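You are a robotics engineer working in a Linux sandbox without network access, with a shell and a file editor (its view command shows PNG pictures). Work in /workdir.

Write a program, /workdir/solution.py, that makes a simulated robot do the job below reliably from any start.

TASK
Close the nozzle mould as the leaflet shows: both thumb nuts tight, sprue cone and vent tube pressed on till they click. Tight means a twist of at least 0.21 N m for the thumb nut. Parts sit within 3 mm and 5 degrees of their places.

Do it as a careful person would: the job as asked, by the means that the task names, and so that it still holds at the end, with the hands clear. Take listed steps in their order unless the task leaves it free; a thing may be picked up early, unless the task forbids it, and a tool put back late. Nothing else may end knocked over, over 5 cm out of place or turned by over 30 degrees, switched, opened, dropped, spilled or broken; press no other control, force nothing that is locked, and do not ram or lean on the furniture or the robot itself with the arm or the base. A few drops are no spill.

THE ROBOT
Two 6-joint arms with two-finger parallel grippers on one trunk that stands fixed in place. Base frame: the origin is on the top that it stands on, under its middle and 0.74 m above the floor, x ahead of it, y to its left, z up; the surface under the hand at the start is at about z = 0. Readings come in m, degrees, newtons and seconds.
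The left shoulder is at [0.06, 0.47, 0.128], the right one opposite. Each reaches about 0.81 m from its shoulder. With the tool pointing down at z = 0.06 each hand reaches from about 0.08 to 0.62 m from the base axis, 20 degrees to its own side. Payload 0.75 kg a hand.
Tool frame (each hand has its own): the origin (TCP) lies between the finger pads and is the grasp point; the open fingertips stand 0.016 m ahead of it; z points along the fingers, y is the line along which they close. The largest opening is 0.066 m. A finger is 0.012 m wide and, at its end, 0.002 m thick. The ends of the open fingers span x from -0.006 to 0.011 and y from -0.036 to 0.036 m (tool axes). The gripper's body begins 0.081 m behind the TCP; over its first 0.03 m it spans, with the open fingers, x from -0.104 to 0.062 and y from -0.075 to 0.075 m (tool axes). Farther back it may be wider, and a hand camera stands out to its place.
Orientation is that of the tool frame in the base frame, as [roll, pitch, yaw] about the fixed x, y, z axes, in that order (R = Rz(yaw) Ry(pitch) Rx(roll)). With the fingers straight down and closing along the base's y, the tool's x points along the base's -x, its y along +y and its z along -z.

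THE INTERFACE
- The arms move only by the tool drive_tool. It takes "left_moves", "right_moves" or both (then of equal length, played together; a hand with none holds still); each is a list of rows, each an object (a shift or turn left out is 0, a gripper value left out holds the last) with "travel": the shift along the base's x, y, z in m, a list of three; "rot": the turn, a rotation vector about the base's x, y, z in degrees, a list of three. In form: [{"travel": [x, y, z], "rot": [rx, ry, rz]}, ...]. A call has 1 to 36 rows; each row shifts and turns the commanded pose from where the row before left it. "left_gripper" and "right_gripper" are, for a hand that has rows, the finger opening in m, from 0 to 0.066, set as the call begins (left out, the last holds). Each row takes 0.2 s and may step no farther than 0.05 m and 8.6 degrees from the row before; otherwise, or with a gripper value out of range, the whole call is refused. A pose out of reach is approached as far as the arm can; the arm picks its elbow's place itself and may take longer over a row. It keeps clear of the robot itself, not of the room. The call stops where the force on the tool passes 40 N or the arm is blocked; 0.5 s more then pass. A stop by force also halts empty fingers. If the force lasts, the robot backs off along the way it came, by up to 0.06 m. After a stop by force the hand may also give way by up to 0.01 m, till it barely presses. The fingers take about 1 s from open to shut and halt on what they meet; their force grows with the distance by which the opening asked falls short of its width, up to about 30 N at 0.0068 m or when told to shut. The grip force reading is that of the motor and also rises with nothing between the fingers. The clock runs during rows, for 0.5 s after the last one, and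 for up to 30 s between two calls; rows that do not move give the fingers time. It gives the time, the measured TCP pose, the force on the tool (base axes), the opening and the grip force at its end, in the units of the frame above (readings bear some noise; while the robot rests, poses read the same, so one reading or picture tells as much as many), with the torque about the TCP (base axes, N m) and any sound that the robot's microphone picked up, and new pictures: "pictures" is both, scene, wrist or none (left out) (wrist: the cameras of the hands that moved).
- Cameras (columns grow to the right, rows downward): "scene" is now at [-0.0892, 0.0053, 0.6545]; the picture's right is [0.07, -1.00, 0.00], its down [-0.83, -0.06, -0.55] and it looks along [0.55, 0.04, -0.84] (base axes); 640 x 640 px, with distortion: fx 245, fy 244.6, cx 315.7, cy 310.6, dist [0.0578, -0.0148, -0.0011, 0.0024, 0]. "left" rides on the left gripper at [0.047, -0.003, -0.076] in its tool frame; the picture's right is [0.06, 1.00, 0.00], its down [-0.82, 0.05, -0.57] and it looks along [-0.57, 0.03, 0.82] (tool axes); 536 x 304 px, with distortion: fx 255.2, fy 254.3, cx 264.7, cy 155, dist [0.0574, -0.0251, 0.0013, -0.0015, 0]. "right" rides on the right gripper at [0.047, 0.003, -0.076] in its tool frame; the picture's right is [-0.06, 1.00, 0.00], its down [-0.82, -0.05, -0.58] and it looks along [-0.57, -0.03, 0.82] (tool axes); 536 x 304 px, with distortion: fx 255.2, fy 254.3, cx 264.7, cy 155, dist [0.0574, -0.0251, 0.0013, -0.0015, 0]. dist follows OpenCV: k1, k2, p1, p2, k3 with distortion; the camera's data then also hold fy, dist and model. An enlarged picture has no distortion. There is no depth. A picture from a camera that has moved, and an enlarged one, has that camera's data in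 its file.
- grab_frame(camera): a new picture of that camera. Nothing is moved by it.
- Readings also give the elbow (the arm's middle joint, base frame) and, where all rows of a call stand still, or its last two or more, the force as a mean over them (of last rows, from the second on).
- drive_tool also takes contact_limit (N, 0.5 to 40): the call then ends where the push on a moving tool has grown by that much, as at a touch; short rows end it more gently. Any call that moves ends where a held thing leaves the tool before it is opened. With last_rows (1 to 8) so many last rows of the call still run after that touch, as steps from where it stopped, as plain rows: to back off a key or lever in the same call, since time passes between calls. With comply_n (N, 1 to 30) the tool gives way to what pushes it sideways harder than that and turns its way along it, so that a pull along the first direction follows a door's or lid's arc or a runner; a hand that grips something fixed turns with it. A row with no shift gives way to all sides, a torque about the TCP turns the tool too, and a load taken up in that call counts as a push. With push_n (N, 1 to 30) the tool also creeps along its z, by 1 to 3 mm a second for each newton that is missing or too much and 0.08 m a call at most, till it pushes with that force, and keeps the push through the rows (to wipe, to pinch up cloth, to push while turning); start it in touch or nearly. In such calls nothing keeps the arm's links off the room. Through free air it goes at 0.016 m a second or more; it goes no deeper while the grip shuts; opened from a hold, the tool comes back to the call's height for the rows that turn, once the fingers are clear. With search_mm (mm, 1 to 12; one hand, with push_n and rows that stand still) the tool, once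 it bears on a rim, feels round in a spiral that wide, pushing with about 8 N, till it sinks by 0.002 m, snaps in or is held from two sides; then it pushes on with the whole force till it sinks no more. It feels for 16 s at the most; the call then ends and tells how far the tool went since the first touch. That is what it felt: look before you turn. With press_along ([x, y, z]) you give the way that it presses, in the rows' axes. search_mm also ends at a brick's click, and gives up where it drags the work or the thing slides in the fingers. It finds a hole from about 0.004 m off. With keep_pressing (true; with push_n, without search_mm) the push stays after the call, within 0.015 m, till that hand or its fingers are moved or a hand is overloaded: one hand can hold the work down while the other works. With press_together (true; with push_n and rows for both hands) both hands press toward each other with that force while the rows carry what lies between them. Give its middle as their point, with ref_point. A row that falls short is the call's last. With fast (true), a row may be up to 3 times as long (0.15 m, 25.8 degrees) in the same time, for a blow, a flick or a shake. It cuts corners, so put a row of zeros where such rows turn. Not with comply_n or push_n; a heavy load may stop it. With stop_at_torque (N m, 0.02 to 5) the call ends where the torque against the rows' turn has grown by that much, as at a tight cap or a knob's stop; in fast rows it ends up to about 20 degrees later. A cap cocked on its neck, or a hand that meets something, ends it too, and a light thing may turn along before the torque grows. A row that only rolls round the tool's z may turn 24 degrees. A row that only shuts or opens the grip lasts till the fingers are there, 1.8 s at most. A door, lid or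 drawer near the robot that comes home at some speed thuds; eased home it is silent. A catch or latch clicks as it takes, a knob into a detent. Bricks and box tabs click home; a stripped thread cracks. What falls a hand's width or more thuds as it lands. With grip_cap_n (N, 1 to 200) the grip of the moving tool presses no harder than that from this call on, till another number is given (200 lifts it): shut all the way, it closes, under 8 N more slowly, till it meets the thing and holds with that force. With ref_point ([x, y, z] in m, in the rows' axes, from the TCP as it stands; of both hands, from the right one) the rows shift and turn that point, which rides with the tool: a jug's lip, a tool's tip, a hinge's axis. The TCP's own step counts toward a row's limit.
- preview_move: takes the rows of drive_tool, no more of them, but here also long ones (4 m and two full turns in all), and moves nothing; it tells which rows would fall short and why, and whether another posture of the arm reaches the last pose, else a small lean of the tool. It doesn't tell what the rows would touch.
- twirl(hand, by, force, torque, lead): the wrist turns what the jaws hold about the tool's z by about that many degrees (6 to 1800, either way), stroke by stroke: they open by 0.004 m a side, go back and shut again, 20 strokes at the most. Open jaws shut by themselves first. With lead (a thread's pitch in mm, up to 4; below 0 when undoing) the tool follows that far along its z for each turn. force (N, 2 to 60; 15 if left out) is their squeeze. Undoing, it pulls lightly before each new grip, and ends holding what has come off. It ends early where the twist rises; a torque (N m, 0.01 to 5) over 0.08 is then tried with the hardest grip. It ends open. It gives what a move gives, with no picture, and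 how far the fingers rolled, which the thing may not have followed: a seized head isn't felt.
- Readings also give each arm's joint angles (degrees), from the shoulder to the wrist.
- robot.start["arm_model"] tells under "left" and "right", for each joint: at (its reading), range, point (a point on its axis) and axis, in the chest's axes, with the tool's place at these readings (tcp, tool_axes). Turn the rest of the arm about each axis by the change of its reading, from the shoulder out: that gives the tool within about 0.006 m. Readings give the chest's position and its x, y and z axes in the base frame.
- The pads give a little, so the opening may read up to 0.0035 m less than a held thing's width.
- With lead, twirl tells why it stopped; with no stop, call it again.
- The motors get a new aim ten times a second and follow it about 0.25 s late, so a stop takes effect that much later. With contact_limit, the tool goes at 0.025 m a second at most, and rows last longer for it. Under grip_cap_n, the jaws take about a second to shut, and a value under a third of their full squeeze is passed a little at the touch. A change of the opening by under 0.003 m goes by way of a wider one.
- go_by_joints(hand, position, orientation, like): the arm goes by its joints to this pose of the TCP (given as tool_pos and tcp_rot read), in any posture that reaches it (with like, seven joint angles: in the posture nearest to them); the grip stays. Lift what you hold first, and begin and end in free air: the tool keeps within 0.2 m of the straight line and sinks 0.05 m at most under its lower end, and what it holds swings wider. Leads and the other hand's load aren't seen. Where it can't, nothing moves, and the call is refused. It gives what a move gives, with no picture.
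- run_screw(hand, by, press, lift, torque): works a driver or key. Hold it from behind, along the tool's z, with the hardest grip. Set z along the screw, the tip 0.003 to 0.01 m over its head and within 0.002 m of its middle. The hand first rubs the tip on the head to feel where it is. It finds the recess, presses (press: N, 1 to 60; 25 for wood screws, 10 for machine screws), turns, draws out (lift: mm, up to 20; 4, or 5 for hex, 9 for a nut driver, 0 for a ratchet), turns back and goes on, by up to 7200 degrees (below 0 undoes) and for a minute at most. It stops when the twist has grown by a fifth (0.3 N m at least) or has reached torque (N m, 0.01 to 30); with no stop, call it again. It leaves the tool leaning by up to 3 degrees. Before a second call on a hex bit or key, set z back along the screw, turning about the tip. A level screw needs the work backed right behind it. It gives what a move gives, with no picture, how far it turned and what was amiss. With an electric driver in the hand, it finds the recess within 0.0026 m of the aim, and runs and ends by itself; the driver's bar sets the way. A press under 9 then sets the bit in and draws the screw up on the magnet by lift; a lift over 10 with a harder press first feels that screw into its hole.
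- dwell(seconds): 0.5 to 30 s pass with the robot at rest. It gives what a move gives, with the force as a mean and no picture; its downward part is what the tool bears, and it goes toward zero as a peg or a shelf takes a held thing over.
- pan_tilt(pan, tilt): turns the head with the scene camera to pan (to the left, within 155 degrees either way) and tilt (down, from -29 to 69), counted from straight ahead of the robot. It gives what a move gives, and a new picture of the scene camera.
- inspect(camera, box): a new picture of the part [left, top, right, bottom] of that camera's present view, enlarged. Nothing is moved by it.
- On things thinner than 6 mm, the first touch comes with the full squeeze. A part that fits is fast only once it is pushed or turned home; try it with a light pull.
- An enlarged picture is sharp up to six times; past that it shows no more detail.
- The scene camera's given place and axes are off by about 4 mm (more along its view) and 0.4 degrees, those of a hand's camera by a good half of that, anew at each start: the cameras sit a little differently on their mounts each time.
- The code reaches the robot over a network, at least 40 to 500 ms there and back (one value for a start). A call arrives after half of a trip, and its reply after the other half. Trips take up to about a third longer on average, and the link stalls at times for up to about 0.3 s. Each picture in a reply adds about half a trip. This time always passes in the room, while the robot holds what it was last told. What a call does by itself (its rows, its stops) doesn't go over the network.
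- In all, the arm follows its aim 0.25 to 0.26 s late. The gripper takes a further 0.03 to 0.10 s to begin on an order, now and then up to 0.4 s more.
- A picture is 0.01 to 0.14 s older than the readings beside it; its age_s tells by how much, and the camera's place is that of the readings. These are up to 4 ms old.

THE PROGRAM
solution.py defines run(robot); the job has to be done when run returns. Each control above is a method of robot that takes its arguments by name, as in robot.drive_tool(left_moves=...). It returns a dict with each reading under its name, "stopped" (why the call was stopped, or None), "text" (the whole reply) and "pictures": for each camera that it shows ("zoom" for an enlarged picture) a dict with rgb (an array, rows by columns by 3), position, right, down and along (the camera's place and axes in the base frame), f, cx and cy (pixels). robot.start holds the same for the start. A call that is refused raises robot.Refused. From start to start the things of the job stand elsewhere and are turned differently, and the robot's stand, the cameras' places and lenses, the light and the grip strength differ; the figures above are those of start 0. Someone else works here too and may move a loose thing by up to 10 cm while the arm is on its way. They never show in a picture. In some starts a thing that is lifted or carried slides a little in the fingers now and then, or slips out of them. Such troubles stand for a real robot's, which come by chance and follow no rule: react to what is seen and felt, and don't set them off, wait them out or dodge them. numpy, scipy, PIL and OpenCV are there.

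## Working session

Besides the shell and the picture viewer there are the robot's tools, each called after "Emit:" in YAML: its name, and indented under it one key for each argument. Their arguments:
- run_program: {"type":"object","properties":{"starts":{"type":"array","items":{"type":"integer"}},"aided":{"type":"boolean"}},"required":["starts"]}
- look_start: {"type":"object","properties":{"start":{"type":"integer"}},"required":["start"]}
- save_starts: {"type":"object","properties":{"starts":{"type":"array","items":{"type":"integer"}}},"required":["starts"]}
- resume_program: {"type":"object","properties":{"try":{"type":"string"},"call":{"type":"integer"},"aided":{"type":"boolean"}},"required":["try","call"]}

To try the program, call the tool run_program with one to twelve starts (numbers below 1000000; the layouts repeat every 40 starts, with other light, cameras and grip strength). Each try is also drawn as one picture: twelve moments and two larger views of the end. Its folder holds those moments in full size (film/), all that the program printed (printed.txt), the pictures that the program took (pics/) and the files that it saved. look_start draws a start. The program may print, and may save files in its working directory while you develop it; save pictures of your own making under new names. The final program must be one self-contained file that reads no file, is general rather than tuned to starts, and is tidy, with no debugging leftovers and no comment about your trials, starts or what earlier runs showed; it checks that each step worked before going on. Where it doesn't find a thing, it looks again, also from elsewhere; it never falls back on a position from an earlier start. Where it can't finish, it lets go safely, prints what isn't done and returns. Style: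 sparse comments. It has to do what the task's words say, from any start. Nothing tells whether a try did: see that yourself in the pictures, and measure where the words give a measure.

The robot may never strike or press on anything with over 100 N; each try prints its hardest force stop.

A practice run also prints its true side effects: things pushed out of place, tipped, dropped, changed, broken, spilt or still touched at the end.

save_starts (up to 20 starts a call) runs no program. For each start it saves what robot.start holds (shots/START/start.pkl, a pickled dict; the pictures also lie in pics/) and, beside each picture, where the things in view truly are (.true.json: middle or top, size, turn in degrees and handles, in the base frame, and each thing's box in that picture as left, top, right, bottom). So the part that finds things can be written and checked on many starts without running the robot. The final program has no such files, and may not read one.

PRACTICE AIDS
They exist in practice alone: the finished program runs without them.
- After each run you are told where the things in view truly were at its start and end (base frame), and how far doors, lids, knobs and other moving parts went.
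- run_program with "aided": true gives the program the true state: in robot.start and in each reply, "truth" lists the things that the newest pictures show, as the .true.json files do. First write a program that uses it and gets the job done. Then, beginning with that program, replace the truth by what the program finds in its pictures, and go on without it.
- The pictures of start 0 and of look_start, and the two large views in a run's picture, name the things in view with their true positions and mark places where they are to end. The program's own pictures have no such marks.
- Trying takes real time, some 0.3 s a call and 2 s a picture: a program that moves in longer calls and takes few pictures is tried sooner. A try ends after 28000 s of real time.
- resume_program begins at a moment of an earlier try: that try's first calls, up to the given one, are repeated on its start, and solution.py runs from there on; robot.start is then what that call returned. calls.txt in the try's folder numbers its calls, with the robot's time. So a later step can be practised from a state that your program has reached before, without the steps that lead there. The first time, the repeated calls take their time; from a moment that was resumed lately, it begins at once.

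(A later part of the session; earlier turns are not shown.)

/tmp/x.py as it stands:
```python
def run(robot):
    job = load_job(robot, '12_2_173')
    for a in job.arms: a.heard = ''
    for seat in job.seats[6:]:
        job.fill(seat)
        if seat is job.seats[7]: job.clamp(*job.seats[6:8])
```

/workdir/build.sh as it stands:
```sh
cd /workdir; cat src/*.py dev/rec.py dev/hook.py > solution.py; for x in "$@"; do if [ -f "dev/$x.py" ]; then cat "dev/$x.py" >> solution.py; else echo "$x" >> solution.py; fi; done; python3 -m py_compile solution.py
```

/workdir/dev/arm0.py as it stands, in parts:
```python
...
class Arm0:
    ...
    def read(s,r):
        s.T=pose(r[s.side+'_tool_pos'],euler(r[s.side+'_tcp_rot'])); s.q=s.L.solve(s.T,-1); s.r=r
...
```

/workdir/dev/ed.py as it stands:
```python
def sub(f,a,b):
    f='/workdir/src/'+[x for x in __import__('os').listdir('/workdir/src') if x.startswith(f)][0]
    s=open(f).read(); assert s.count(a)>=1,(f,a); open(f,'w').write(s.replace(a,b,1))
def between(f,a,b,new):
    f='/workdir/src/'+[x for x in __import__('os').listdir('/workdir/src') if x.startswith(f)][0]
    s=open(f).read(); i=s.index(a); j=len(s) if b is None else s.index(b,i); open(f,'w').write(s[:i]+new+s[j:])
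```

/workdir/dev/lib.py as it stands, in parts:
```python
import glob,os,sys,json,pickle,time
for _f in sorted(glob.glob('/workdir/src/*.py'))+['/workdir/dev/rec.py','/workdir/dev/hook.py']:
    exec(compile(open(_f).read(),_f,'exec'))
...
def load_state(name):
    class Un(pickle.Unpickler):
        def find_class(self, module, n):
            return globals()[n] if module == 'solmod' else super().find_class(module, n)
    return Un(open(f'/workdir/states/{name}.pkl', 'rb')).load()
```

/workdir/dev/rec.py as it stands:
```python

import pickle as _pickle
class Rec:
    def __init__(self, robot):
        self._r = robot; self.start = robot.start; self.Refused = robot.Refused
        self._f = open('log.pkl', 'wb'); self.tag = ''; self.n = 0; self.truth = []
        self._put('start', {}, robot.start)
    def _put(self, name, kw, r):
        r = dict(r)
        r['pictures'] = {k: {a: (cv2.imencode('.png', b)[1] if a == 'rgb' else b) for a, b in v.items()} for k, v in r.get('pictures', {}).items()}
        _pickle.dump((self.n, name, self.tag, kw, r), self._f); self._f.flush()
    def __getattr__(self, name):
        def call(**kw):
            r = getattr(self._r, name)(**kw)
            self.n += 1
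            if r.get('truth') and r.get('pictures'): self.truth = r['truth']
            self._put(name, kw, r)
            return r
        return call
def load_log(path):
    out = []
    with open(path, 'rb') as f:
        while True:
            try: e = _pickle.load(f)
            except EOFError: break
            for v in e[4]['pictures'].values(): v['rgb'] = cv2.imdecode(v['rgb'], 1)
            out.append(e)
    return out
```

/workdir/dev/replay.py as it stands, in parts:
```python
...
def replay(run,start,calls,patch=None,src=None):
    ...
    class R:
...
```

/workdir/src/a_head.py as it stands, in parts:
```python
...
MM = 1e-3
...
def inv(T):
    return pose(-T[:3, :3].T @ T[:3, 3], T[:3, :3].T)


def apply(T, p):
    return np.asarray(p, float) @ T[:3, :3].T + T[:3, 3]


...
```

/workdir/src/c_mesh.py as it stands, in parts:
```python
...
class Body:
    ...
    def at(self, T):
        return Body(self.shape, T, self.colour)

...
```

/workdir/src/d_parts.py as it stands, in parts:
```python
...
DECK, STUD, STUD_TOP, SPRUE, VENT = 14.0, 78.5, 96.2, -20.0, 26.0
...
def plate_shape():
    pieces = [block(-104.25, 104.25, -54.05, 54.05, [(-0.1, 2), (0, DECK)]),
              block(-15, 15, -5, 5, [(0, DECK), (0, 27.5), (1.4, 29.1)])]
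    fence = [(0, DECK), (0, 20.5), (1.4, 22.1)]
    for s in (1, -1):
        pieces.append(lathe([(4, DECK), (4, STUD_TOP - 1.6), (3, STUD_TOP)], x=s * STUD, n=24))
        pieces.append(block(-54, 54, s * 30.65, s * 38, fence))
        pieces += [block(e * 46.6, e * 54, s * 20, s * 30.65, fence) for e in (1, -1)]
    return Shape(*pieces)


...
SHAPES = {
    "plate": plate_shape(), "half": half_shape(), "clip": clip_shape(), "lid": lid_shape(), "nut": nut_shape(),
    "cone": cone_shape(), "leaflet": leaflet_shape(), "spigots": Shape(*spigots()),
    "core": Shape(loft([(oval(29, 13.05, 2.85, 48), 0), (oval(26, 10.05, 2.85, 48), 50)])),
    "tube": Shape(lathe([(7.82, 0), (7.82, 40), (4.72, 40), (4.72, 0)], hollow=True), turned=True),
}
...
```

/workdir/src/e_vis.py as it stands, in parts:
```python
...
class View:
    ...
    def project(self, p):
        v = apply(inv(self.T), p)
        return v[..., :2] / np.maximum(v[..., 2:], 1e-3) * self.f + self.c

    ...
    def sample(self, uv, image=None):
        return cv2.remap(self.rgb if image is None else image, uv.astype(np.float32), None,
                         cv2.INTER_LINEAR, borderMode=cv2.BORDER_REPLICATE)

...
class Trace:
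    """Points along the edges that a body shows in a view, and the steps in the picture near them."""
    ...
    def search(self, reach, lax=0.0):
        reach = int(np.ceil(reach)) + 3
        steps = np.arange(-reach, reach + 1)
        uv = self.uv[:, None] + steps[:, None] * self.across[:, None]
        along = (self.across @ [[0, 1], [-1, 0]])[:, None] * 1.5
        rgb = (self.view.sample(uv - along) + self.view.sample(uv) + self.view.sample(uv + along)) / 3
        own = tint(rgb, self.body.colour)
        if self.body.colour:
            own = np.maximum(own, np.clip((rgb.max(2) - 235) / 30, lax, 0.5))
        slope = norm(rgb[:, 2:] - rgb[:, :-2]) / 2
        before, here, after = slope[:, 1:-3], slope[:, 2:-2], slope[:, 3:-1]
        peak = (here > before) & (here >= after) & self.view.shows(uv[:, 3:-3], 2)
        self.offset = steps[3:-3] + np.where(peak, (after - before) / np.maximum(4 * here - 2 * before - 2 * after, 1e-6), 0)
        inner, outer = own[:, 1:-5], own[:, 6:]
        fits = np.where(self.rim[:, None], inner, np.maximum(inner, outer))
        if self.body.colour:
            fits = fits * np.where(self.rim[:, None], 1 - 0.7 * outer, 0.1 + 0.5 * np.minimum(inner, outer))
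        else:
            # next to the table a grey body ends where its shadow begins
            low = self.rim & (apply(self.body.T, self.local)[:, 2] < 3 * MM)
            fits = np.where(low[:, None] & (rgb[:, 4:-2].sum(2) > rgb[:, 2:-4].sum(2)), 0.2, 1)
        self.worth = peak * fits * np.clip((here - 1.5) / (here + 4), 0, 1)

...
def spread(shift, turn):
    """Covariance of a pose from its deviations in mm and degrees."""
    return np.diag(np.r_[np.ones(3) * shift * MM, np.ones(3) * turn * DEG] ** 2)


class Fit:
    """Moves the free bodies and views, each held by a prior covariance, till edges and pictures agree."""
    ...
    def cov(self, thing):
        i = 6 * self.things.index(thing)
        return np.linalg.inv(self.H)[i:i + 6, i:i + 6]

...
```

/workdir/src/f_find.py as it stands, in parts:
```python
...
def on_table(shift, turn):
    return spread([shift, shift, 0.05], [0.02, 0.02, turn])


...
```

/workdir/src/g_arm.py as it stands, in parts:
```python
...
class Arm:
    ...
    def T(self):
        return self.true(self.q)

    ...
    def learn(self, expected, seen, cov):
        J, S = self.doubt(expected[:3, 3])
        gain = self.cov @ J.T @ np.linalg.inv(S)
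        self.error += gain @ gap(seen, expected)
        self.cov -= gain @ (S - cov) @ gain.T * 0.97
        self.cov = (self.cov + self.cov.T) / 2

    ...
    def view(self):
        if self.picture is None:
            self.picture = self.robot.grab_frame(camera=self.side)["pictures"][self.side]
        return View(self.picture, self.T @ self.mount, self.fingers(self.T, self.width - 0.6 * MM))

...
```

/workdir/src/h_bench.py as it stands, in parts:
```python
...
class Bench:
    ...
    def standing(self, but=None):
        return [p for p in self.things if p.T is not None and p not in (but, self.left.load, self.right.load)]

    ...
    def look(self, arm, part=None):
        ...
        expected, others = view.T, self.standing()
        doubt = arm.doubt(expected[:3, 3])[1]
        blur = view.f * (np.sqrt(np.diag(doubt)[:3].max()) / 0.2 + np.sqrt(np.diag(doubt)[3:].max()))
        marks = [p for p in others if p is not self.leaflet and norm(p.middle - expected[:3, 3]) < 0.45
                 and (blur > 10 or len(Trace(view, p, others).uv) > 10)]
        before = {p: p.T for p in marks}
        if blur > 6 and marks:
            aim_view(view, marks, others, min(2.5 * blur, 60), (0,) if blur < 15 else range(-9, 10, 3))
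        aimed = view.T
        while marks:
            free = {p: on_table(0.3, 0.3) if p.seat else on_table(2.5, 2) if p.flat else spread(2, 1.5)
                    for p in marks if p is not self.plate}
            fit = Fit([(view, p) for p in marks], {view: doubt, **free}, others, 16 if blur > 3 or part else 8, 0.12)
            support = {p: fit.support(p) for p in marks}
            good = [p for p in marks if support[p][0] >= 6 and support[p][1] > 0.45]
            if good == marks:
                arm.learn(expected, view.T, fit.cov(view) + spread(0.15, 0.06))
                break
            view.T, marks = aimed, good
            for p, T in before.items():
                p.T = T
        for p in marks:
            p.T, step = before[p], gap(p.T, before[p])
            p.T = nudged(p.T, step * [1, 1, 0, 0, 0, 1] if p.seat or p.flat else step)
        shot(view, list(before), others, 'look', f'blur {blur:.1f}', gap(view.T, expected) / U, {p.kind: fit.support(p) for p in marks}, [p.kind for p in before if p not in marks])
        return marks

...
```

View /tmp/m.png

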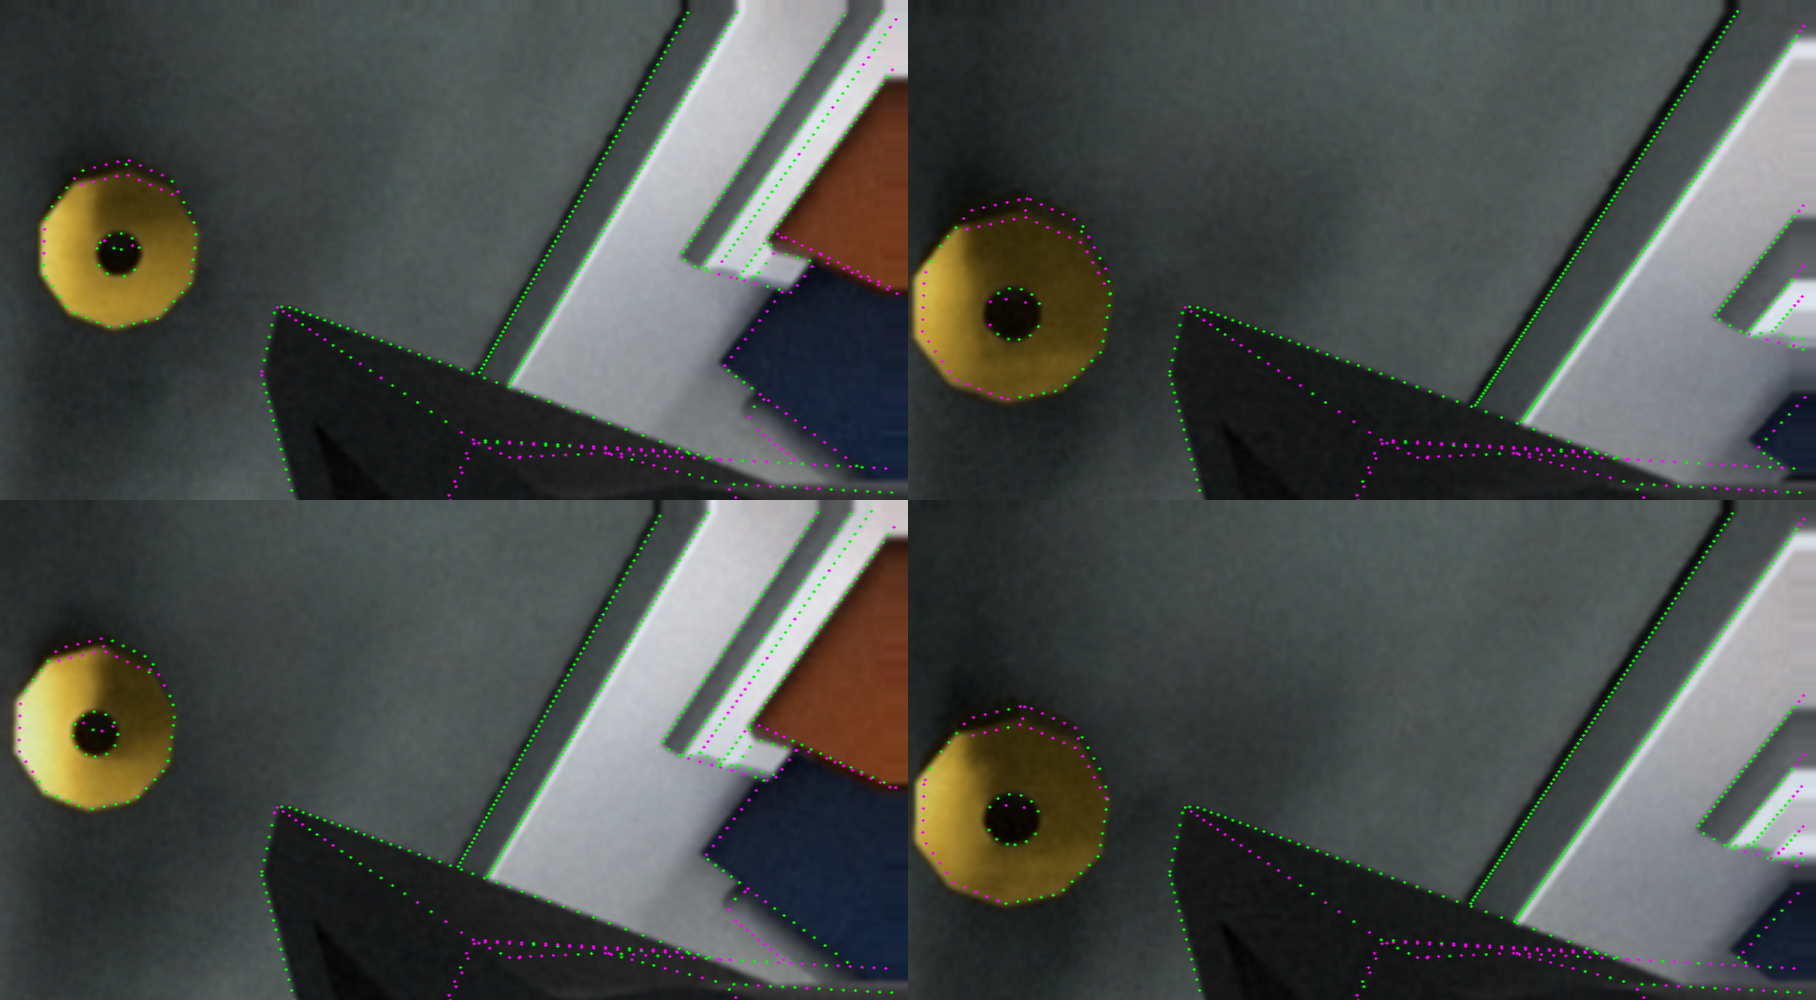

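```bash
cd /workdir && cat > dev/lookall.py <<'E'
"""lookall.py run start: dumps (job, arm, part) at the entry of every look()"""
import sys,pickle,os
sys.path.insert(0,'/workdir/dev')
from replay import replay
run,start=int(sys.argv[1]),int(sys.argv[2])
os.makedirs('/workdir/states/looks',exist_ok=True)
def patch(m):
    old=m.Bench.look
    def look(self,arm,part=None):
        if arm.picture is not None:
            r=self.robot; keep=self.scene,[a.reply for a in self.arms]
            for o in (self,*self.arms): o.robot=None
            self.scene=None
            for a in self.arms: a.reply=None
            pickle.dump((self,arm,part),open(f'/workdir/states/looks/{run}_{start}_{m.R.n:03d}.pkl','wb'))
            for o in (self,*self.arms): o.robot=r
            self.scene=keep[0]
            for a,k in zip(self.arms,keep[1]): a.reply=k
        return old(self,arm,part)
    m.Bench.look=look
replay(run,start,[9999],patch)
E
df -h /workdir | tail -1; export OMP_NUM_THREADS=1; time ( (python3 dev/lookall.py 22 47; python3 dev/lookall.py 22 41; python3 dev/lookall.py 21 67) & (python3 dev/lookall.py 22 46; python3 dev/lookall.py 21 68); wait ); du -sh states/looks; ls states/looks | wc -l
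```

```text
/dev/vda        252G   13G   70G  15% /
right nut: the nut is not where it was
right nut: the nut is not where it was
right nut: the nut is not where it was
right nut: the nut is not where it was
right nut: the nut is not where it was
right nut: the nut is not where it was
right nut: the nut is not where it was
right nut: the nut is not where it was
core: the core is not where it was
near half: the half slipped out
882M	states/looks
802Traceback (most recent call last):
  File "/workdir/dev/lookall.py", line 21, in <module>
    replay(run,start,[9999],patch)
    ~~~~~~^^^^^^^^^^^^^^^^^^^^^^^^
  File "/workdir/dev/replay.py", line 27, in replay
    try: job.do()
         ~~~~~~^^
  File "/workdir/runs/022_start47/solution.py", line 1620, in do
    self.fill(seat)
    ~~~~~~~~~^^^^^^
  File "/workdir/runs/022_start47/solution.py", line 1669, in fill
    self.retry(seat.name, step, 8)
    ~~~~~~~~~~^^^^^^^^^^^^^^^^^^^^
  File "/workdir/runs/022_start47/solution.py", line 1635, in retry
    raise Trouble(f"{name} failed")
solmod.Trouble: right nut failed

real	3m25.076s
user	5m51.881s
sys	0m3.542s
```

```bash
cd /workdir && cat > /tmp/t.py <<'E'
exec(open('dev/lib.py').read())
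_search=Trace.search
def search(self,reach,lax=0.0):
    _search(self,reach,lax)
    if MASK and self.body.shape is PL:
        self.worth=self.worth*(self.local[:,2]>3*MM)[:,None]
Trace.search=search
res=[]
for f in sorted(glob.glob('states/looks/*.pkl'))[::2]:
    job,arm,part=load_state(f[7:-4]); PL=job.plate.shape
    v=arm.view(); o=job.standing()
    t=Trace(v,job.plate,o)
    if (t.local[:,2]<3*MM).sum()<20 or len(t.uv)<150: continue
    MASK=True
    try: m=job.look(arm,part)
    except Trouble: continue
    if job.plate not in m: continue
    v=arm.view()
    if arm.load: v.riders.append(arm.load.at(inv(v.T)@arm.T@arm.hold))
    t=Trace(v,job.plate,o)
    for e in set(t.edge[t.local[:,2]<2.1*MM]):
        k=t.edge==e
        if k.sum()<15: continue
        zs=np.arange(-4,19,0.1)*MM
        P=t.local[k][:,None]*[1,1,0]+zs[:,None]*Z
        uv=v.project(apply(job.plate.T,P))
        px=np.abs(((uv[:,-1]-uv[:,0])*t.across[k]).sum(1)).mean()/23
        prof=v.sample(uv).mean((0,2))
        d=np.gradient(prof)
        lo=zs<8*MM
        i=np.argmax(d*lo); j=np.argmin(d*(zs<zs[i])); top=np.argmax(np.abs(d)*~lo)
        def cen(i,s):
            w=np.clip(s*d-0.5*s*d[i],0,None)*(abs(zs-zs[i])<2.5*MM/px); return (w*zs).sum()/max(w.sum(),1e-9)/MM
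        res.append((px,cen(i,1),cen(j,-1),cen(top,np.sign(d[top])),d[i]*10/px,-d[j]*10/px))
res=np.array(res); print(len(res))
for a,b in ((0,0.3),(0.3,0.5),(0.5,0.8),(0.8,1.1),(1.1,1.4),(1.4,3)):
    k=(res[:,0]>a)&(res[:,0]<=b)
    if k.any(): print(a,b,k.sum(),'median',np.median(res[k],0).round(2),'q25',np.percentile(res[k],25,0).round(2)[1:],'q75',np.percentile(res[k],75,0).round(2)[1:])
E
time python3 /tmp/t.py
```

```text
110
0 0.3 33 median [  0.22  13.05   0.69  13.65  30.36 -25.87] q25 [ 12.6   -0.6   13.56  24.03 -30.61] q75 [ 13.23   2.85  13.96  45.4  -15.33]
0.3 0.5 20 median [ 0.43 10.92 -3.74 13.78 10.03  1.97] q25 [ 1.66 -3.87 13.28  4.56  1.46] q75 [11.29 -3.28 14.03 15.89  2.63]
0.5 0.8 26 median [ 0.62  2.89 -1.43 13.44  8.02  7.62] q25 [ 2.47 -3.03 13.3   5.51  3.08] q75 [ 3.78 -0.73 13.77  9.48 11.46]
0.8 1.1 24 median [ 0.96  3.27  0.16 13.77 13.34 16.76] q25 [ 2.72 -0.24 13.32 11.93 14.02] q75 [ 3.33  0.62 13.97 15.38 20.  ]
1.1 1.4 5 median [ 1.25  2.13 -0.85 12.72 16.74 16.78] q25 [ 1.79 -0.95 12.36 15.46 15.09] q75 [ 2.52 -0.02 13.29 20.94 22.67]
1.4 3 2 median [ 1.52  2.34 -0.52 12.95 18.05  9.23] q25 [ 2.13 -0.96 12.43 17.64  5.64] q75 [ 2.55 -0.09 13.47 18.46 12.82]
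real	0m39.651s
user	0m48.470s
sys	0m0.864s
```

```bash
cd /workdir && python3 - <<'E'
exec(open('dev/ed.py').read())
sub('d_','[(-0.1, 2), (0, DECK)]','[(0, 3.1), (0, DECK)]')
sub('e_','[:, 2] < 3 * MM)','[:, 2] < 4 * MM)')
between('h_','        aimed = view.T\n','        for p in marks:\n            p.T, step','''        aimed, trials = view.T, [marks] * bool(marks)
        while marks := trials and trials.pop():
            free = {p: on_table(0.3, 0.3) if p.seat else on_table(2.5, 2) if p.flat else spread(2, 1.5)
                    for p in marks if p is not self.plate}
            fit = Fit([(view, p) for p in marks], {view: doubt, **free}, others, 16 if blur > 3 or part else 8, 0.12)
            support = {p: fit.support(p) for p in marks}
            good = [p for p in marks if support[p][0] >= 6 and support[p][1] > 0.45]
            if good == marks:
                arm.learn(expected, view.T, fit.cov(view) + spread(0.15, 0.06))
                break
            if good:
                trials += [good] + [[part]] * (part in marks and part not in good)
            view.T = aimed
            for p, T in before.items():
                p.T = T
''')
E
cat > dev/t_looks.py <<'E'
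import sys
src=open('dev/lib.py').read()
exec(src.replace("/workdir/src/","/workdir/"+sys.argv[1]+"/"))
out={}
def shot(view,bodies,others,name,*a):
    if name=='look': out[f]=(a[1],a[2],a[3],part and part.kind)
for f in sorted(glob.glob('states/looks/*.pkl')):
    job,arm,part=load_state(f[7:-4]); job.plate.shape=SHAPES['plate']
    try: job.look(arm,part)
    except Trouble: pass
pickle.dump(out,open(sys.argv[2],'wb'))
E
export OMP_NUM_THREADS=1; time (python3 dev/t_looks.py old/src_021 /tmp/a.pkl & python3 dev/t_looks.py src /tmp/b.pkl; wait)
cat > dev/t_looks2.py <<'E'
import pickle,numpy as np
np.set_printoptions(precision=3,suppress=True,linewidth=200)
A,B=(pickle.load(open(f'/tmp/{x}.pkl','rb')) for x in 'ab')
for D in (A,B):
    g=np.array([v[0] for v in D.values() if 'plate' in v[1]]); print(len(g),'rms',np.sqrt((g**2).mean(0)),'med',np.median(abs(g),0),'dropped',sum(len(v[2]) for v in D.values()),'plate dropped',sum('plate' in v[2] for v in D.values()))
    print('  ',{k:round(float(np.mean([v[1][k][1] for v in D.values() if k in v[1]])),3) for k in 'plate lid half clip nut cone core tube'.split()})
    print('   target lost',[k[13:-4] for k,v in D.items() if v[3] and v[3] not in v[1]])
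E
python3 dev/t_looks2.py
```

```text
645 rms [1.171 0.791 0.744 0.37  0.274 0.203] med [0.248 0.189 0.182 0.053 0.069 0.048] dropped 154 plate dropped 14
   {'plate': 0.849, 'lid': 0.87, 'half': 0.891, 'clip': 0.9, 'nut': 0.859, 'cone': 0.822, 'core': 0.966, 'tube': 0.968}
   target lost ['21_68_047', '22_47_162', '22_47_183', '22_47_205', '22_47_227', '22_47_248', '22_47_270', '22_47_292', '22_47_313']
650 rms [1.215 0.789 0.729 0.374 0.303 0.204] med [0.256 0.196 0.205 0.057 0.079 0.049] dropped 142 plate dropped 8
   {'plate': 0.87, 'lid': 0.87, 'half': 0.889, 'clip': 0.887, 'nut': 0.859, 'cone': 0.826, 'core': 0.969, 'tube': 0.968}
   target lost ['21_68_047']
real	2m52.630s
user	5m33.949s
sys	0m1.732s
```

```bash
cd /workdir; sh build.sh && echo ok
```

```text
ok
```

Emit:
run_program:
  starts: [47,50,51,52,53,54,55,56,57,58,59,60]
  aided: true

```text
start 47: the program ran to its end; ended at 1029 s after 403 calls; force stops 0; side effects: none; picture: runs/023_start47/film.png
truly, at the start (base frame, m): oval core middle [0.182, -0.09, 0.025], turned -166.0 degrees; mould half middle [0.183, 0.261, 0.028], turned -173.0 degrees; flange clip middle [0.234, 0.012, 0.022], turned 177.0 degrees; mould half middle [0.334, 0.417, 0.028], turned 47.0 degrees; flange clip middle [0.185, 0.095, 0.022], turned -107.0 degrees; mould lid middle [0.48, 0.337, 0.01], turned -90.0 degrees; thumb nut middle [0.518, 0.156, 0.008], turned -48.0 degrees; thumb nut middle [0.278, -0.081, 0.008], turned -172.0 degrees; sprue cone middle [0.227, -0.17, 0.019], turned -41.0 degrees; vent tube middle [0.504, -0.055, 0.02], turned 23.0 degrees; mould base plate middle [0.33, 0.1, 0.048], turned -90.0 degrees; leaflet middle [0.657, 0.023, 0.133], turned -91.0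 degrees
truly, at the end (base frame, m): mould half middle [0.357, 0.1, 0.042], turned -90.0 degrees; flange clip middle [0.329, 0.039, 0.036], turned -90.0 degrees; mould half middle [0.303, 0.1, 0.042], turned 90.0 degrees; flange clip middle [0.331, 0.16, 0.036], turned 90.0 degrees; mould lid middle [0.329, 0.1, 0.08], turned -90.0 degrees; thumb nut middle [0.33, 0.178, 0.088], turned 104.0 degrees; thumb nut middle [0.33, 0.021, 0.088], turned -122.0 degrees; sprue cone middle [0.329, 0.12, 0.099], turned 40.0 degrees; vent tube middle [0.329, 0.074, 0.1], turned 146.0 degrees; spoke cross middle [0.39, -0.945, 0.006], turned -45.0 degrees; casting resin can middle [0.69, 0.65, 0.061], turned -70.0 degrees

start 50: the program ran to its end; ended at 1226 s after 480 calls; force stops 0; side effects: none; picture: runs/023_start50/film.png
truly, at the start (base frame, m): oval core middle [0.452, 0.074, 0.025], turned 147.0 degrees; mould half middle [0.195, 0.077, 0.028], turned -128.0 degrees; flange clip middle [0.182, 0.205, 0.022], turned -101.0 degrees; mould half middle [0.232, 0.348, 0.028], turned -91.0 degrees; flange clip middle [0.338, -0.153, 0.022], turned 36.0 degrees; mould lid middle [0.447, 0.411, 0.01], turned 116.0 degrees; thumb nut middle [0.284, -0.123, 0.008], turned 148.0 degrees; thumb nut middle [0.342, -0.217, 0.008], turned 77.0 degrees; sprue cone middle [0.25, -0.054, 0.019], turned -63.0 degrees; vent tube middle [0.441, 0.009, 0.02], turned -122.0 degrees; mould base plate middle [0.33, 0.15, 0.048], turned -90.0 degrees; leaflet middle [0.645, 0.146, 0.133], turned -90.0 degrees
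truly, at the end (base frame, m): mould half middle [0.355, 0.15, 0.042], turned -90.0 degrees; flange clip middle [0.327, 0.211, 0.036], turned 90.0 degrees; mould half middle [0.301, 0.151, 0.042], turned 90.0 degrees; flange clip middle [0.327, 0.09, 0.036], turned -90.0 degrees; mould lid middle [0.328, 0.15, 0.08], turned -90.0 degrees; thumb nut middle [0.328, 0.229, 0.088], turned -149.0 degrees; thumb nut middle [0.328, 0.072, 0.088], turned 128.0 degrees; sprue cone middle [0.328, 0.17, 0.099], turned 1.0 degrees; vent tube middle [0.328, 0.124, 0.1], turned -38.0 degrees; spoke cross middle [0.39, -0.895, 0.006], turned -45.0 degrees; casting resin can middle [0.69, 0.7, 0.061], turned -70.0 degrees
right clip: the left arm was stopped on its way: stopped in row 9 (left hand): the held thing left the tool; the commanded pose is now the measured one
left nut: the right arm was stopped on its way: stopped in row 9 (right hand): the held thing left the tool; the commanded pose is now the measured one

start 51: the program ran to its end; ended at 1267 s after 456 calls; force stops 0; side effects: none; picture: runs/023_start51/film.png
truly, at the start (base frame, m): oval core middle [0.178, -0.222, 0.025], turned 22.0 degrees; mould half middle [0.313, 0.389, 0.028], turned -88.0 degrees; flange clip middle [0.2, -0.001, 0.022], turned 168.0 degrees; mould half middle [0.163, 0.259, 0.028], turned -53.0 degrees; flange clip middle [0.45, 0.07, 0.022], turned -180.0 degrees; mould lid middle [0.396, 0.376, 0.01], turned -95.0 degrees; thumb nut middle [0.269, -0.172, 0.008], turned 106.0 degrees; thumb nut middle [0.467, -0.155, 0.008], turned -164.0 degrees; sprue cone middle [0.378, -0.085, 0.019], turned 16.0 degrees; vent tube middle [0.322, -0.234,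 0.02], turned 16.0 degrees; mould base plate middle [0.33, 0.15, 0.048], turned -90.0 degrees; leaflet middle [0.648, 0.239, 0.133], turned -91.0 degrees
truly, at the end (base frame, m): mould half middle [0.303, 0.15, 0.042], turned 90.0 degrees; flange clip middle [0.329, 0.09, 0.036], turned -90.0 degrees; mould half middle [0.357, 0.15, 0.042], turned -90.0 degrees; flange clip middle [0.33, 0.209, 0.036], turned 90.0 degrees; mould lid middle [0.329, 0.149, 0.08], turned -90.0 degrees; thumb nut middle [0.329, 0.071, 0.088], turned 166.0 degrees; thumb nut middle [0.33, 0.228, 0.088], turned -75.0 degrees; sprue cone middle [0.329, 0.169, 0.099], turned 91.0 degrees; vent tube middle [0.33, 0.123, 0.1], turned 136.0 degrees; spoke cross middle [0.39, -0.895, 0.006], turned -45.0 degrees

start 52: the program ran to its end; ended at 1269 s after 467 calls; force stops 0; side effects: none; picture: runs/023_start52/film.png
truly, at the start (base frame, m): oval core middle [0.341, -0.177, 0.025], turned 138.0 degrees; mould half middle [0.124, 0.29, 0.028], turned 71.0 degrees; flange clip middle [0.335, -0.106, 0.022], turned -66.0 degrees; mould half middle [0.33, 0.421, 0.028], turned -33.0 degrees; flange clip middle [0.18, -0.125, 0.022], turned 18.0 degrees; mould lid middle [0.495, 0.339, 0.01], turned -102.0 degrees; thumb nut middle [0.348, -0.305, 0.008], turned -156.0 degrees; thumb nut middle [0.465, 0.039, 0.008], turned 152.0 degrees; sprue cone middle [0.487, -0.064, 0.019], turned 51.0 degrees; vent tube middle [0.186, 0.008, 0.02], turned 77.0 degrees; mould base plate middle [0.33, 0.15, 0.048], turned -90.0 degrees; leaflet middle [0.659, 0.127, 0.133], turned -89.0 degrees
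truly, at the end (base frame, m): mould half middle [0.356, 0.151, 0.042], turned -89.0 degrees; flange clip middle [0.327, 0.212, 0.036], turned 91.0 degrees; mould half middle [0.301, 0.151, 0.042], turned 91.0 degrees; flange clip middle [0.329, 0.09, 0.036], turned -89.0 degrees; mould lid middle [0.327, 0.151, 0.08], turned -89.0 degrees; thumb nut middle [0.33, 0.072, 0.088], turned -150.0 degrees; thumb nut middle [0.327, 0.229, 0.088], turned 173.0 degrees; sprue cone middle [0.327, 0.171, 0.099], turned 136.0 degrees; vent tube middle [0.328, 0.125, 0.1], turned -161.0 degrees; spoke cross middle [0.39, -0.895, 0.006], turned -45.0 degrees
left clip: the clip is not where it was

start 53: the program ran to its end; ended at 1511 s after 555 calls; force stops 0; side effects: none; picture: runs/023_start53/film.png
truly, at the start (base frame, m): oval core middle [0.223, 0.085, 0.025], turned -30.0 degrees; mould half middle [0.16, 0.208, 0.028], turned 32.0 degrees; flange clip middle [0.286, -0.194, 0.022], turned 26.0 degrees; mould half middle [0.337, 0.303, 0.028], turned 103.0 degrees; flange clip middle [0.255, -0.059, 0.022], turned -1.0 degrees; mould lid middle [0.5, 0.323, 0.01], turned -107.0 degrees; thumb nut middle [0.454, 0.102, 0.008], turned 85.0 degrees; thumb nut middle [0.326, -0.081, 0.008], turned -127.0 degrees; sprue cone middle [0.434, -0.021, 0.019], turned 34.0 degrees; vent tube middle [0.38, -0.331, 0.02], turned 74.0 degrees; mould base plate middle [0.33, 0.1, 0.048], turned -90.0 degrees; leaflet middle [0.601, -0.006, 0.133], turned -92.0 degrees
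truly, at the end (base frame, m): mould half middle [0.348, 0.101, 0.042], turned -93.0 degrees; flange clip middle [0.318, 0.042, 0.036], turned -94.0 degrees; mould half middle [0.294, 0.104, 0.042], turned 86.0 degrees; flange clip middle [0.326, 0.162, 0.036], turned 86.0 degrees; mould lid middle [0.321, 0.103, 0.08], turned -94.0 degrees; thumb nut middle [0.327, 0.181, 0.088], turned -174.0 degrees; thumb nut middle [0.317, 0.024, 0.088], turned -73.0 degrees; sprue cone middle [0.322, 0.122, 0.099], turned 107.0 degrees; vent tube middle [0.319, 0.077, 0.1], turned -159.0 degrees; spoke cross middle [0.39, -0.945, 0.006], turned -45.0 degrees; casting resin can middle [0.69, 0.65, 0.061], turned -70.0 degrees
far half: the left arm was stopped on its way: stopped in row 9 (left hand): the held thing left the tool; the commanded pose is now the measured one
right clip: the right arm was stopped on its way: stopped in row 9 (right hand): the held thing left the tool; the commanded pose is now the measured one
right nut: the nut is not where it was

start 54: the program ran to its end; ended at 1082 s after 409 calls; force stops 0; side effects: none; picture: runs/023_start54/film.png
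truly, at the start (base frame, m): oval core middle [0.217, 0.009, 0.025], turned 151.0 degrees; mould half middle [0.303, 0.379, 0.028], turned 72.0 degrees; flange clip middle [0.371, -0.084, 0.022], turned 168.0 degrees; mould half middle [0.104, 0.176, 0.028], turned 89.0 degrees; flange clip middle [0.399, 0.007, 0.022], turned 84.0 degrees; mould lid middle [0.414, 0.417, 0.01], turned 99.0 degrees; thumb nut middle [0.278, -0.061, 0.008], turned 73.0 degrees; thumb nut middle [0.537, -0.202, 0.008], turned 133.0 degrees; sprue cone middle [0.316, -0.121, 0.019], turned -179.0 degrees; vent tube middle [0.229, 0.063, 0.02], turned -23.0 degrees; mould base plate middle [0.33, 0.15, 0.048], turned -90.0 degrees; leaflet middle [0.638, 0.174, 0.133], turned -96.0 degrees
truly, at the end (base frame, m): mould half middle [0.301, 0.151, 0.042], turned 89.0 degrees; flange clip middle [0.328, 0.089, 0.036], turned -91.0 degrees; mould half middle [0.356, 0.15, 0.042], turned -91.0 degrees; flange clip middle [0.33, 0.21, 0.036], turned 89.0 degrees; mould lid middle [0.329, 0.149, 0.08], turned -91.0 degrees; thumb nut middle [0.33, 0.228, 0.088], turned 101.0 degrees; thumb nut middle [0.327, 0.071, 0.088], turned 164.0 degrees; sprue cone middle [0.329, 0.169, 0.099], turned -101.0 degrees; vent tube middle [0.328, 0.123, 0.1], turned 50.0 degrees; spoke cross middle [0.39, -0.895, 0.006], turned -45.0 degrees

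start 55: the program ran to its end; ended at 1200 s after 473 calls; force stops 0; side effects: none; picture: runs/023_start55/film.png
truly, at the start (base frame, m): oval core middle [0.053, -0.102, 0.025], turned -18.0 degrees; mould half middle [0.293, 0.266, 0.028], turned -144.0 degrees; flange clip middle [0.411, -0.295, 0.022], turned 72.0 degrees; mould half middle [0.161, 0.145, 0.028], turned -9.0 degrees; flange clip middle [0.456, -0.006, 0.022], turned 50.0 degrees; mould lid middle [0.509, 0.37, 0.01], turned -67.0 degrees; thumb nut middle [0.167, -0.102, 0.008], turned 16.0 degrees; thumb nut middle [0.275, -0.215, 0.008], turned -14.0 degrees; sprue cone middle [0.168, -0.005, 0.019], turned -163.0 degrees; vent tube middle [0.191, -0.153, 0.02], turned -16.0 degrees; mould base plate middle [0.33, 0.05, 0.048], turned -90.0 degrees; leaflet middle [0.655, 0.031, 0.133], turned -89.0 degrees
truly, at the end (base frame, m): mould half middle [0.303, 0.05, 0.042], turned 90.0 degrees; flange clip middle [0.33, -0.011, 0.036], turned -90.0 degrees; mould half middle [0.357, 0.05, 0.042], turned -90.0 degrees; flange clip middle [0.33, 0.11, 0.036], turned 90.0 degrees; mould lid middle [0.33, 0.05, 0.08], turned -90.0 degrees; thumb nut middle [0.33, 0.128, 0.088], turned 64.0 degrees; thumb nut middle [0.329, -0.029, 0.088], turned -86.0 degrees; sprue cone middle [0.33, 0.07, 0.099], turned -89.0 degrees; vent tube middle [0.329, 0.024, 0.1], turned 101.0 degrees; casting resin can middle [0.69, 0.6, 0.061], turned -70.0 degrees
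right clip: the clip is not where it was

start 56: the program ran to its end; ended at 2031 s after 665 calls; force stops 0; side effects: none; picture: runs/023_start56/film.png
truly, at the start (base frame, m): oval core middle [0.36, -0.173, 0.025], turned -94.0 degrees; mould half middle [0.411, 0.365, 0.028], turned -10.0 degrees; flange clip middle [0.528, -0.104, 0.022], turned -18.0 degrees; mould half middle [0.172, 0.177, 0.028], turned 118.0 degrees; flange clip middle [0.37, -0.319, 0.022], turned -82.0 degrees; mould lid middle [0.323, 0.49, 0.01], turned -24.0 degrees; thumb nut middle [0.39, -0.094, 0.008], turned 65.0 degrees; thumb nut middle [0.313, 0.0, 0.008], turned -147.0 degrees; sprue cone middle [0.46, 0.077, 0.019], turned 87.0 degrees; vent tube middle [0.174, 0.082, 0.02], turned 71.0 degrees; mould base plate middle [0.33, 0.15, 0.048], turned -90.0 degrees; leaflet middle [0.645, 0.165, 0.133], turned -84.0 degrees
truly, at the end (base frame, m): mould half middle [0.292, 0.146, 0.042], turned 86.0 degrees; flange clip middle [0.324, 0.203, 0.036], turned 86.0 degrees; mould half middle [0.346, 0.142, 0.042], turned -94.0 degrees; flange clip middle [0.315, 0.084, 0.036], turned -94.0 degrees; mould lid middle [0.319, 0.143, 0.08], turned -94.0 degrees; thumb nut middle [0.314, 0.065, 0.093], turned 168.0 degrees; thumb nut middle [0.197, 0.152, 0.008], turned -163.0 degrees; sprue cone middle [0.46, 0.077, 0.019], turned 87.0 degrees; vent tube middle [0.174, 0.082, 0.02], turned 71.0 degrees; spoke cross middle [0.39, -0.895, 0.006], turned -45.0 degrees; casting resin can middle [0.69, 0.7, 0.061], turned -70.0 degrees
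right nut: the fingers lost the right nut
right nut: the left arm was stopped on its way: stopped in row 7 (left hand): the held thing left the tool; the commanded pose is now the measured one
right nut: the nut is not where it was
right nut: the right nut does not go on
right nut: the right nut does not go on
right nut: the right nut does not go on
right nut: the right nut does not go on
right nut: the right nut does not go on
Stopped: right nut failed. Not done: right nut, left nut, sprue cone, vent tube, tightening.

start 57: the program ran to its end; ended at 1352 s after 496 calls; force stops 0; side effects: none; picture: runs/023_start57/film.png
truly, at the start (base frame, m): oval core middle [0.334, -0.077, 0.025], turned -161.0 degrees; mould half middle [0.195, 0.253, 0.028], turned -84.0 degrees; flange clip middle [0.512, 0.12, 0.022], turned 167.0 degrees; mould half middle [0.294, 0.46, 0.028], turned -87.0 degrees; flange clip middle [0.308, -0.215, 0.022], turned 144.0 degrees; mould lid middle [0.481, 0.347, 0.01], turned 77.0 degrees; thumb nut middle [0.425, -0.158, 0.008], turned 94.0 degrees; thumb nut middle [0.496, -0.048, 0.008], turned -175.0 degrees; sprue cone middle [0.219, -0.054, 0.019], turned 4.0 degrees; vent tube middle [0.473, 0.043, 0.02], turned -144.0 degrees; mould base plate middle [0.33, 0.15, 0.048], turned -90.0 degrees; leaflet middle [0.649, 0.15, 0.133], turned -90.0 degrees
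truly, at the end (base frame, m): mould half middle [0.357, 0.15, 0.042], turned -90.0 degrees; flange clip middle [0.331, 0.209, 0.036], turned 90.0 degrees; mould half middle [0.303, 0.15, 0.042], turned 90.0 degrees; flange clip middle [0.33, 0.089, 0.036], turned -90.0 degrees; mould lid middle [0.33, 0.149, 0.08], turned -90.0 degrees; thumb nut middle [0.33, 0.071, 0.088], turned 114.0 degrees; thumb nut middle [0.33, 0.228, 0.088], turned -115.0 degrees; sprue cone middle [0.33, 0.169, 0.099], turned 74.0 degrees; vent tube middle [0.33, 0.123, 0.1], turned -65.0 degrees; spoke cross middle [0.39, -0.895, 0.006], turned -45.0 degrees
right clip: the clip is not seen in the fingers

start 58: the program ran to its end; ended at 1189 s after 459 calls; force stops 0; side effects: none; picture: runs/023_start58/film.png
truly, at the start (base frame, m): oval core middle [0.316, -0.343, 0.025], turned 152.0 degrees; mould half middle [0.182, 0.257, 0.028], turned -5.0 degrees; flange clip middle [0.494, 0.12, 0.022], turned -36.0 degrees; mould half middle [0.351, 0.295, 0.028], turned -113.0 degrees; flange clip middle [0.582, -0.254, 0.022], turned 134.0 degrees; mould lid middle [0.469, 0.333, 0.01], turned -94.0 degrees; thumb nut middle [0.397, -0.164, 0.008], turned 129.0 degrees; thumb nut middle [0.431, -0.104, 0.008], turned 64.0 degrees; sprue cone middle [0.251, -0.274, 0.019], turned -15.0 degrees; vent tube middle [0.188, -0.088, 0.02], turned -68.0 degrees; mould base plate middle [0.33, 0.1, 0.048], turned -90.0 degrees; leaflet middle [0.666, 0.144, 0.133], turned -90.0 degrees
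truly, at the end (base frame, m): mould half middle [0.353, 0.1, 0.042], turned -91.0 degrees; flange clip middle [0.328, 0.162, 0.036], turned 88.0 degrees; mould half middle [0.299, 0.102, 0.042], turned 89.0 degrees; flange clip middle [0.325, 0.04, 0.036], turned -91.0 degrees; mould lid middle [0.327, 0.102, 0.08], turned -91.0 degrees; thumb nut middle [0.325, 0.023, 0.088], turned -124.0 degrees; thumb nut middle [0.328, 0.18, 0.088], turned 171.0 degrees; sprue cone middle [0.327, 0.122, 0.099], turned 65.0 degrees; vent tube middle [0.326, 0.076, 0.1], turned -22.0 degrees; spoke cross middle [0.39, -0.945, 0.006], turned -45.0 degrees

start 59: the program ran to its end; ended at 1374 s after 471 calls; force stops 0; side effects: none; picture: runs/023_start59/film.png
truly, at the start (base frame, m): oval core middle [0.126, 0.055, 0.025], turned 12.0 degrees; mould half middle [0.176, 0.184, 0.028], turned 81.0 degrees; flange clip middle [0.195, -0.209, 0.022], turned 146.0 degrees; mould half middle [0.213, 0.357, 0.028], turned 10.0 degrees; flange clip middle [0.131, -0.154, 0.022], turned -43.0 degrees; mould lid middle [0.449, 0.281, 0.01], turned -103.0 degrees; thumb nut middle [0.482, 0.012, 0.008], turned -15.0 degrees; thumb nut middle [0.156, -0.067, 0.008], turned -47.0 degrees; sprue cone middle [0.317, -0.132, 0.019], turned 7.0 degrees; vent tube middle [0.323, -0.273, 0.02], turned 126.0 degrees; mould base plate middle [0.33, 0.05, 0.048], turned -90.0 degrees; leaflet middle [0.66, 0.071, 0.133], turned -92.0 degrees
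truly, at the end (base frame, m): mould half middle [0.357, 0.05, 0.042], turned -90.0 degrees; flange clip middle [0.331, -0.009, 0.036], turned -90.0 degrees; mould half middle [0.303, 0.05, 0.042], turned 90.0 degrees; flange clip middle [0.33, 0.11, 0.036], turned 90.0 degrees; mould lid middle [0.329, 0.05, 0.08], turned -90.0 degrees; thumb nut middle [0.33, 0.128, 0.088], turned -7.0 degrees; thumb nut middle [0.33, -0.029, 0.088], turned -155.0 degrees; sprue cone middle [0.329, 0.07, 0.099], turned 79.0 degrees; vent tube middle [0.329, 0.024, 0.1], turned -110.0 degrees; casting resin can middle [0.69, 0.6, 0.061], turned -70.0 degrees
core: the core is not where it was
right nut: the right arm was stopped on its way: stopped in row 9 (right hand): the held thing left the tool; the commanded pose is now the measured one

start 60: the program ran to its end; ended at 1357 s after 533 calls; force stops 0; side effects: none; picture: runs/023_start60/film.png
truly, at the start (base frame, m): oval core middle [0.151, -0.031, 0.025], turned -52.0 degrees; mould half middle [0.199, 0.223, 0.028], turned 98.0 degrees; flange clip middle [0.127, -0.125, 0.022], turned -38.0 degrees; mould half middle [0.269, 0.394, 0.028], turned 61.0 degrees; flange clip middle [0.436, 0.04, 0.022], turned 103.0 degrees; mould lid middle [0.478, 0.405, 0.01], turned -85.0 degrees; thumb nut middle [0.328, -0.061, 0.008], turned -20.0 degrees; thumb nut middle [0.32, -0.193, 0.008], turned -112.0 degrees; sprue cone middle [0.113, -0.202, 0.019], turned 40.0 degrees; vent tube middle [0.411, -0.036, 0.02], turned -142.0 degrees; mould base plate middle [0.33, 0.15, 0.048], turned -90.0 degrees; leaflet middle [0.647, 0.136, 0.133], turned -86.0 degrees
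truly, at the end (base frame, m): mould half middle [0.357, 0.149, 0.042], turned -90.0 degrees; flange clip middle [0.33, 0.089, 0.036], turned -90.0 degrees; mould half middle [0.303, 0.151, 0.042], turned 90.0 degrees; flange clip middle [0.331, 0.21, 0.036], turned 90.0 degrees; mould lid middle [0.33, 0.15, 0.08], turned -90.0 degrees; thumb nut middle [0.33, 0.229, 0.088], turned -87.0 degrees; thumb nut middle [0.33, 0.072, 0.088], turned -85.0 degrees; sprue cone middle [0.33, 0.17, 0.099], turned 91.0 degrees; vent tube middle [0.33, 0.124, 0.1], turned -7.0 degrees; spoke cross middle [0.39, -0.895, 0.006], turned -45.0 degrees
core: the left arm was stopped on its way: stopped in row 7 (left hand): the held thing left the tool; the commanded pose is now the measured one
core: the left arm was stopped on its way: stopped in row 9 (left hand): the held thing left the tool; the commanded pose is now the measured one
```

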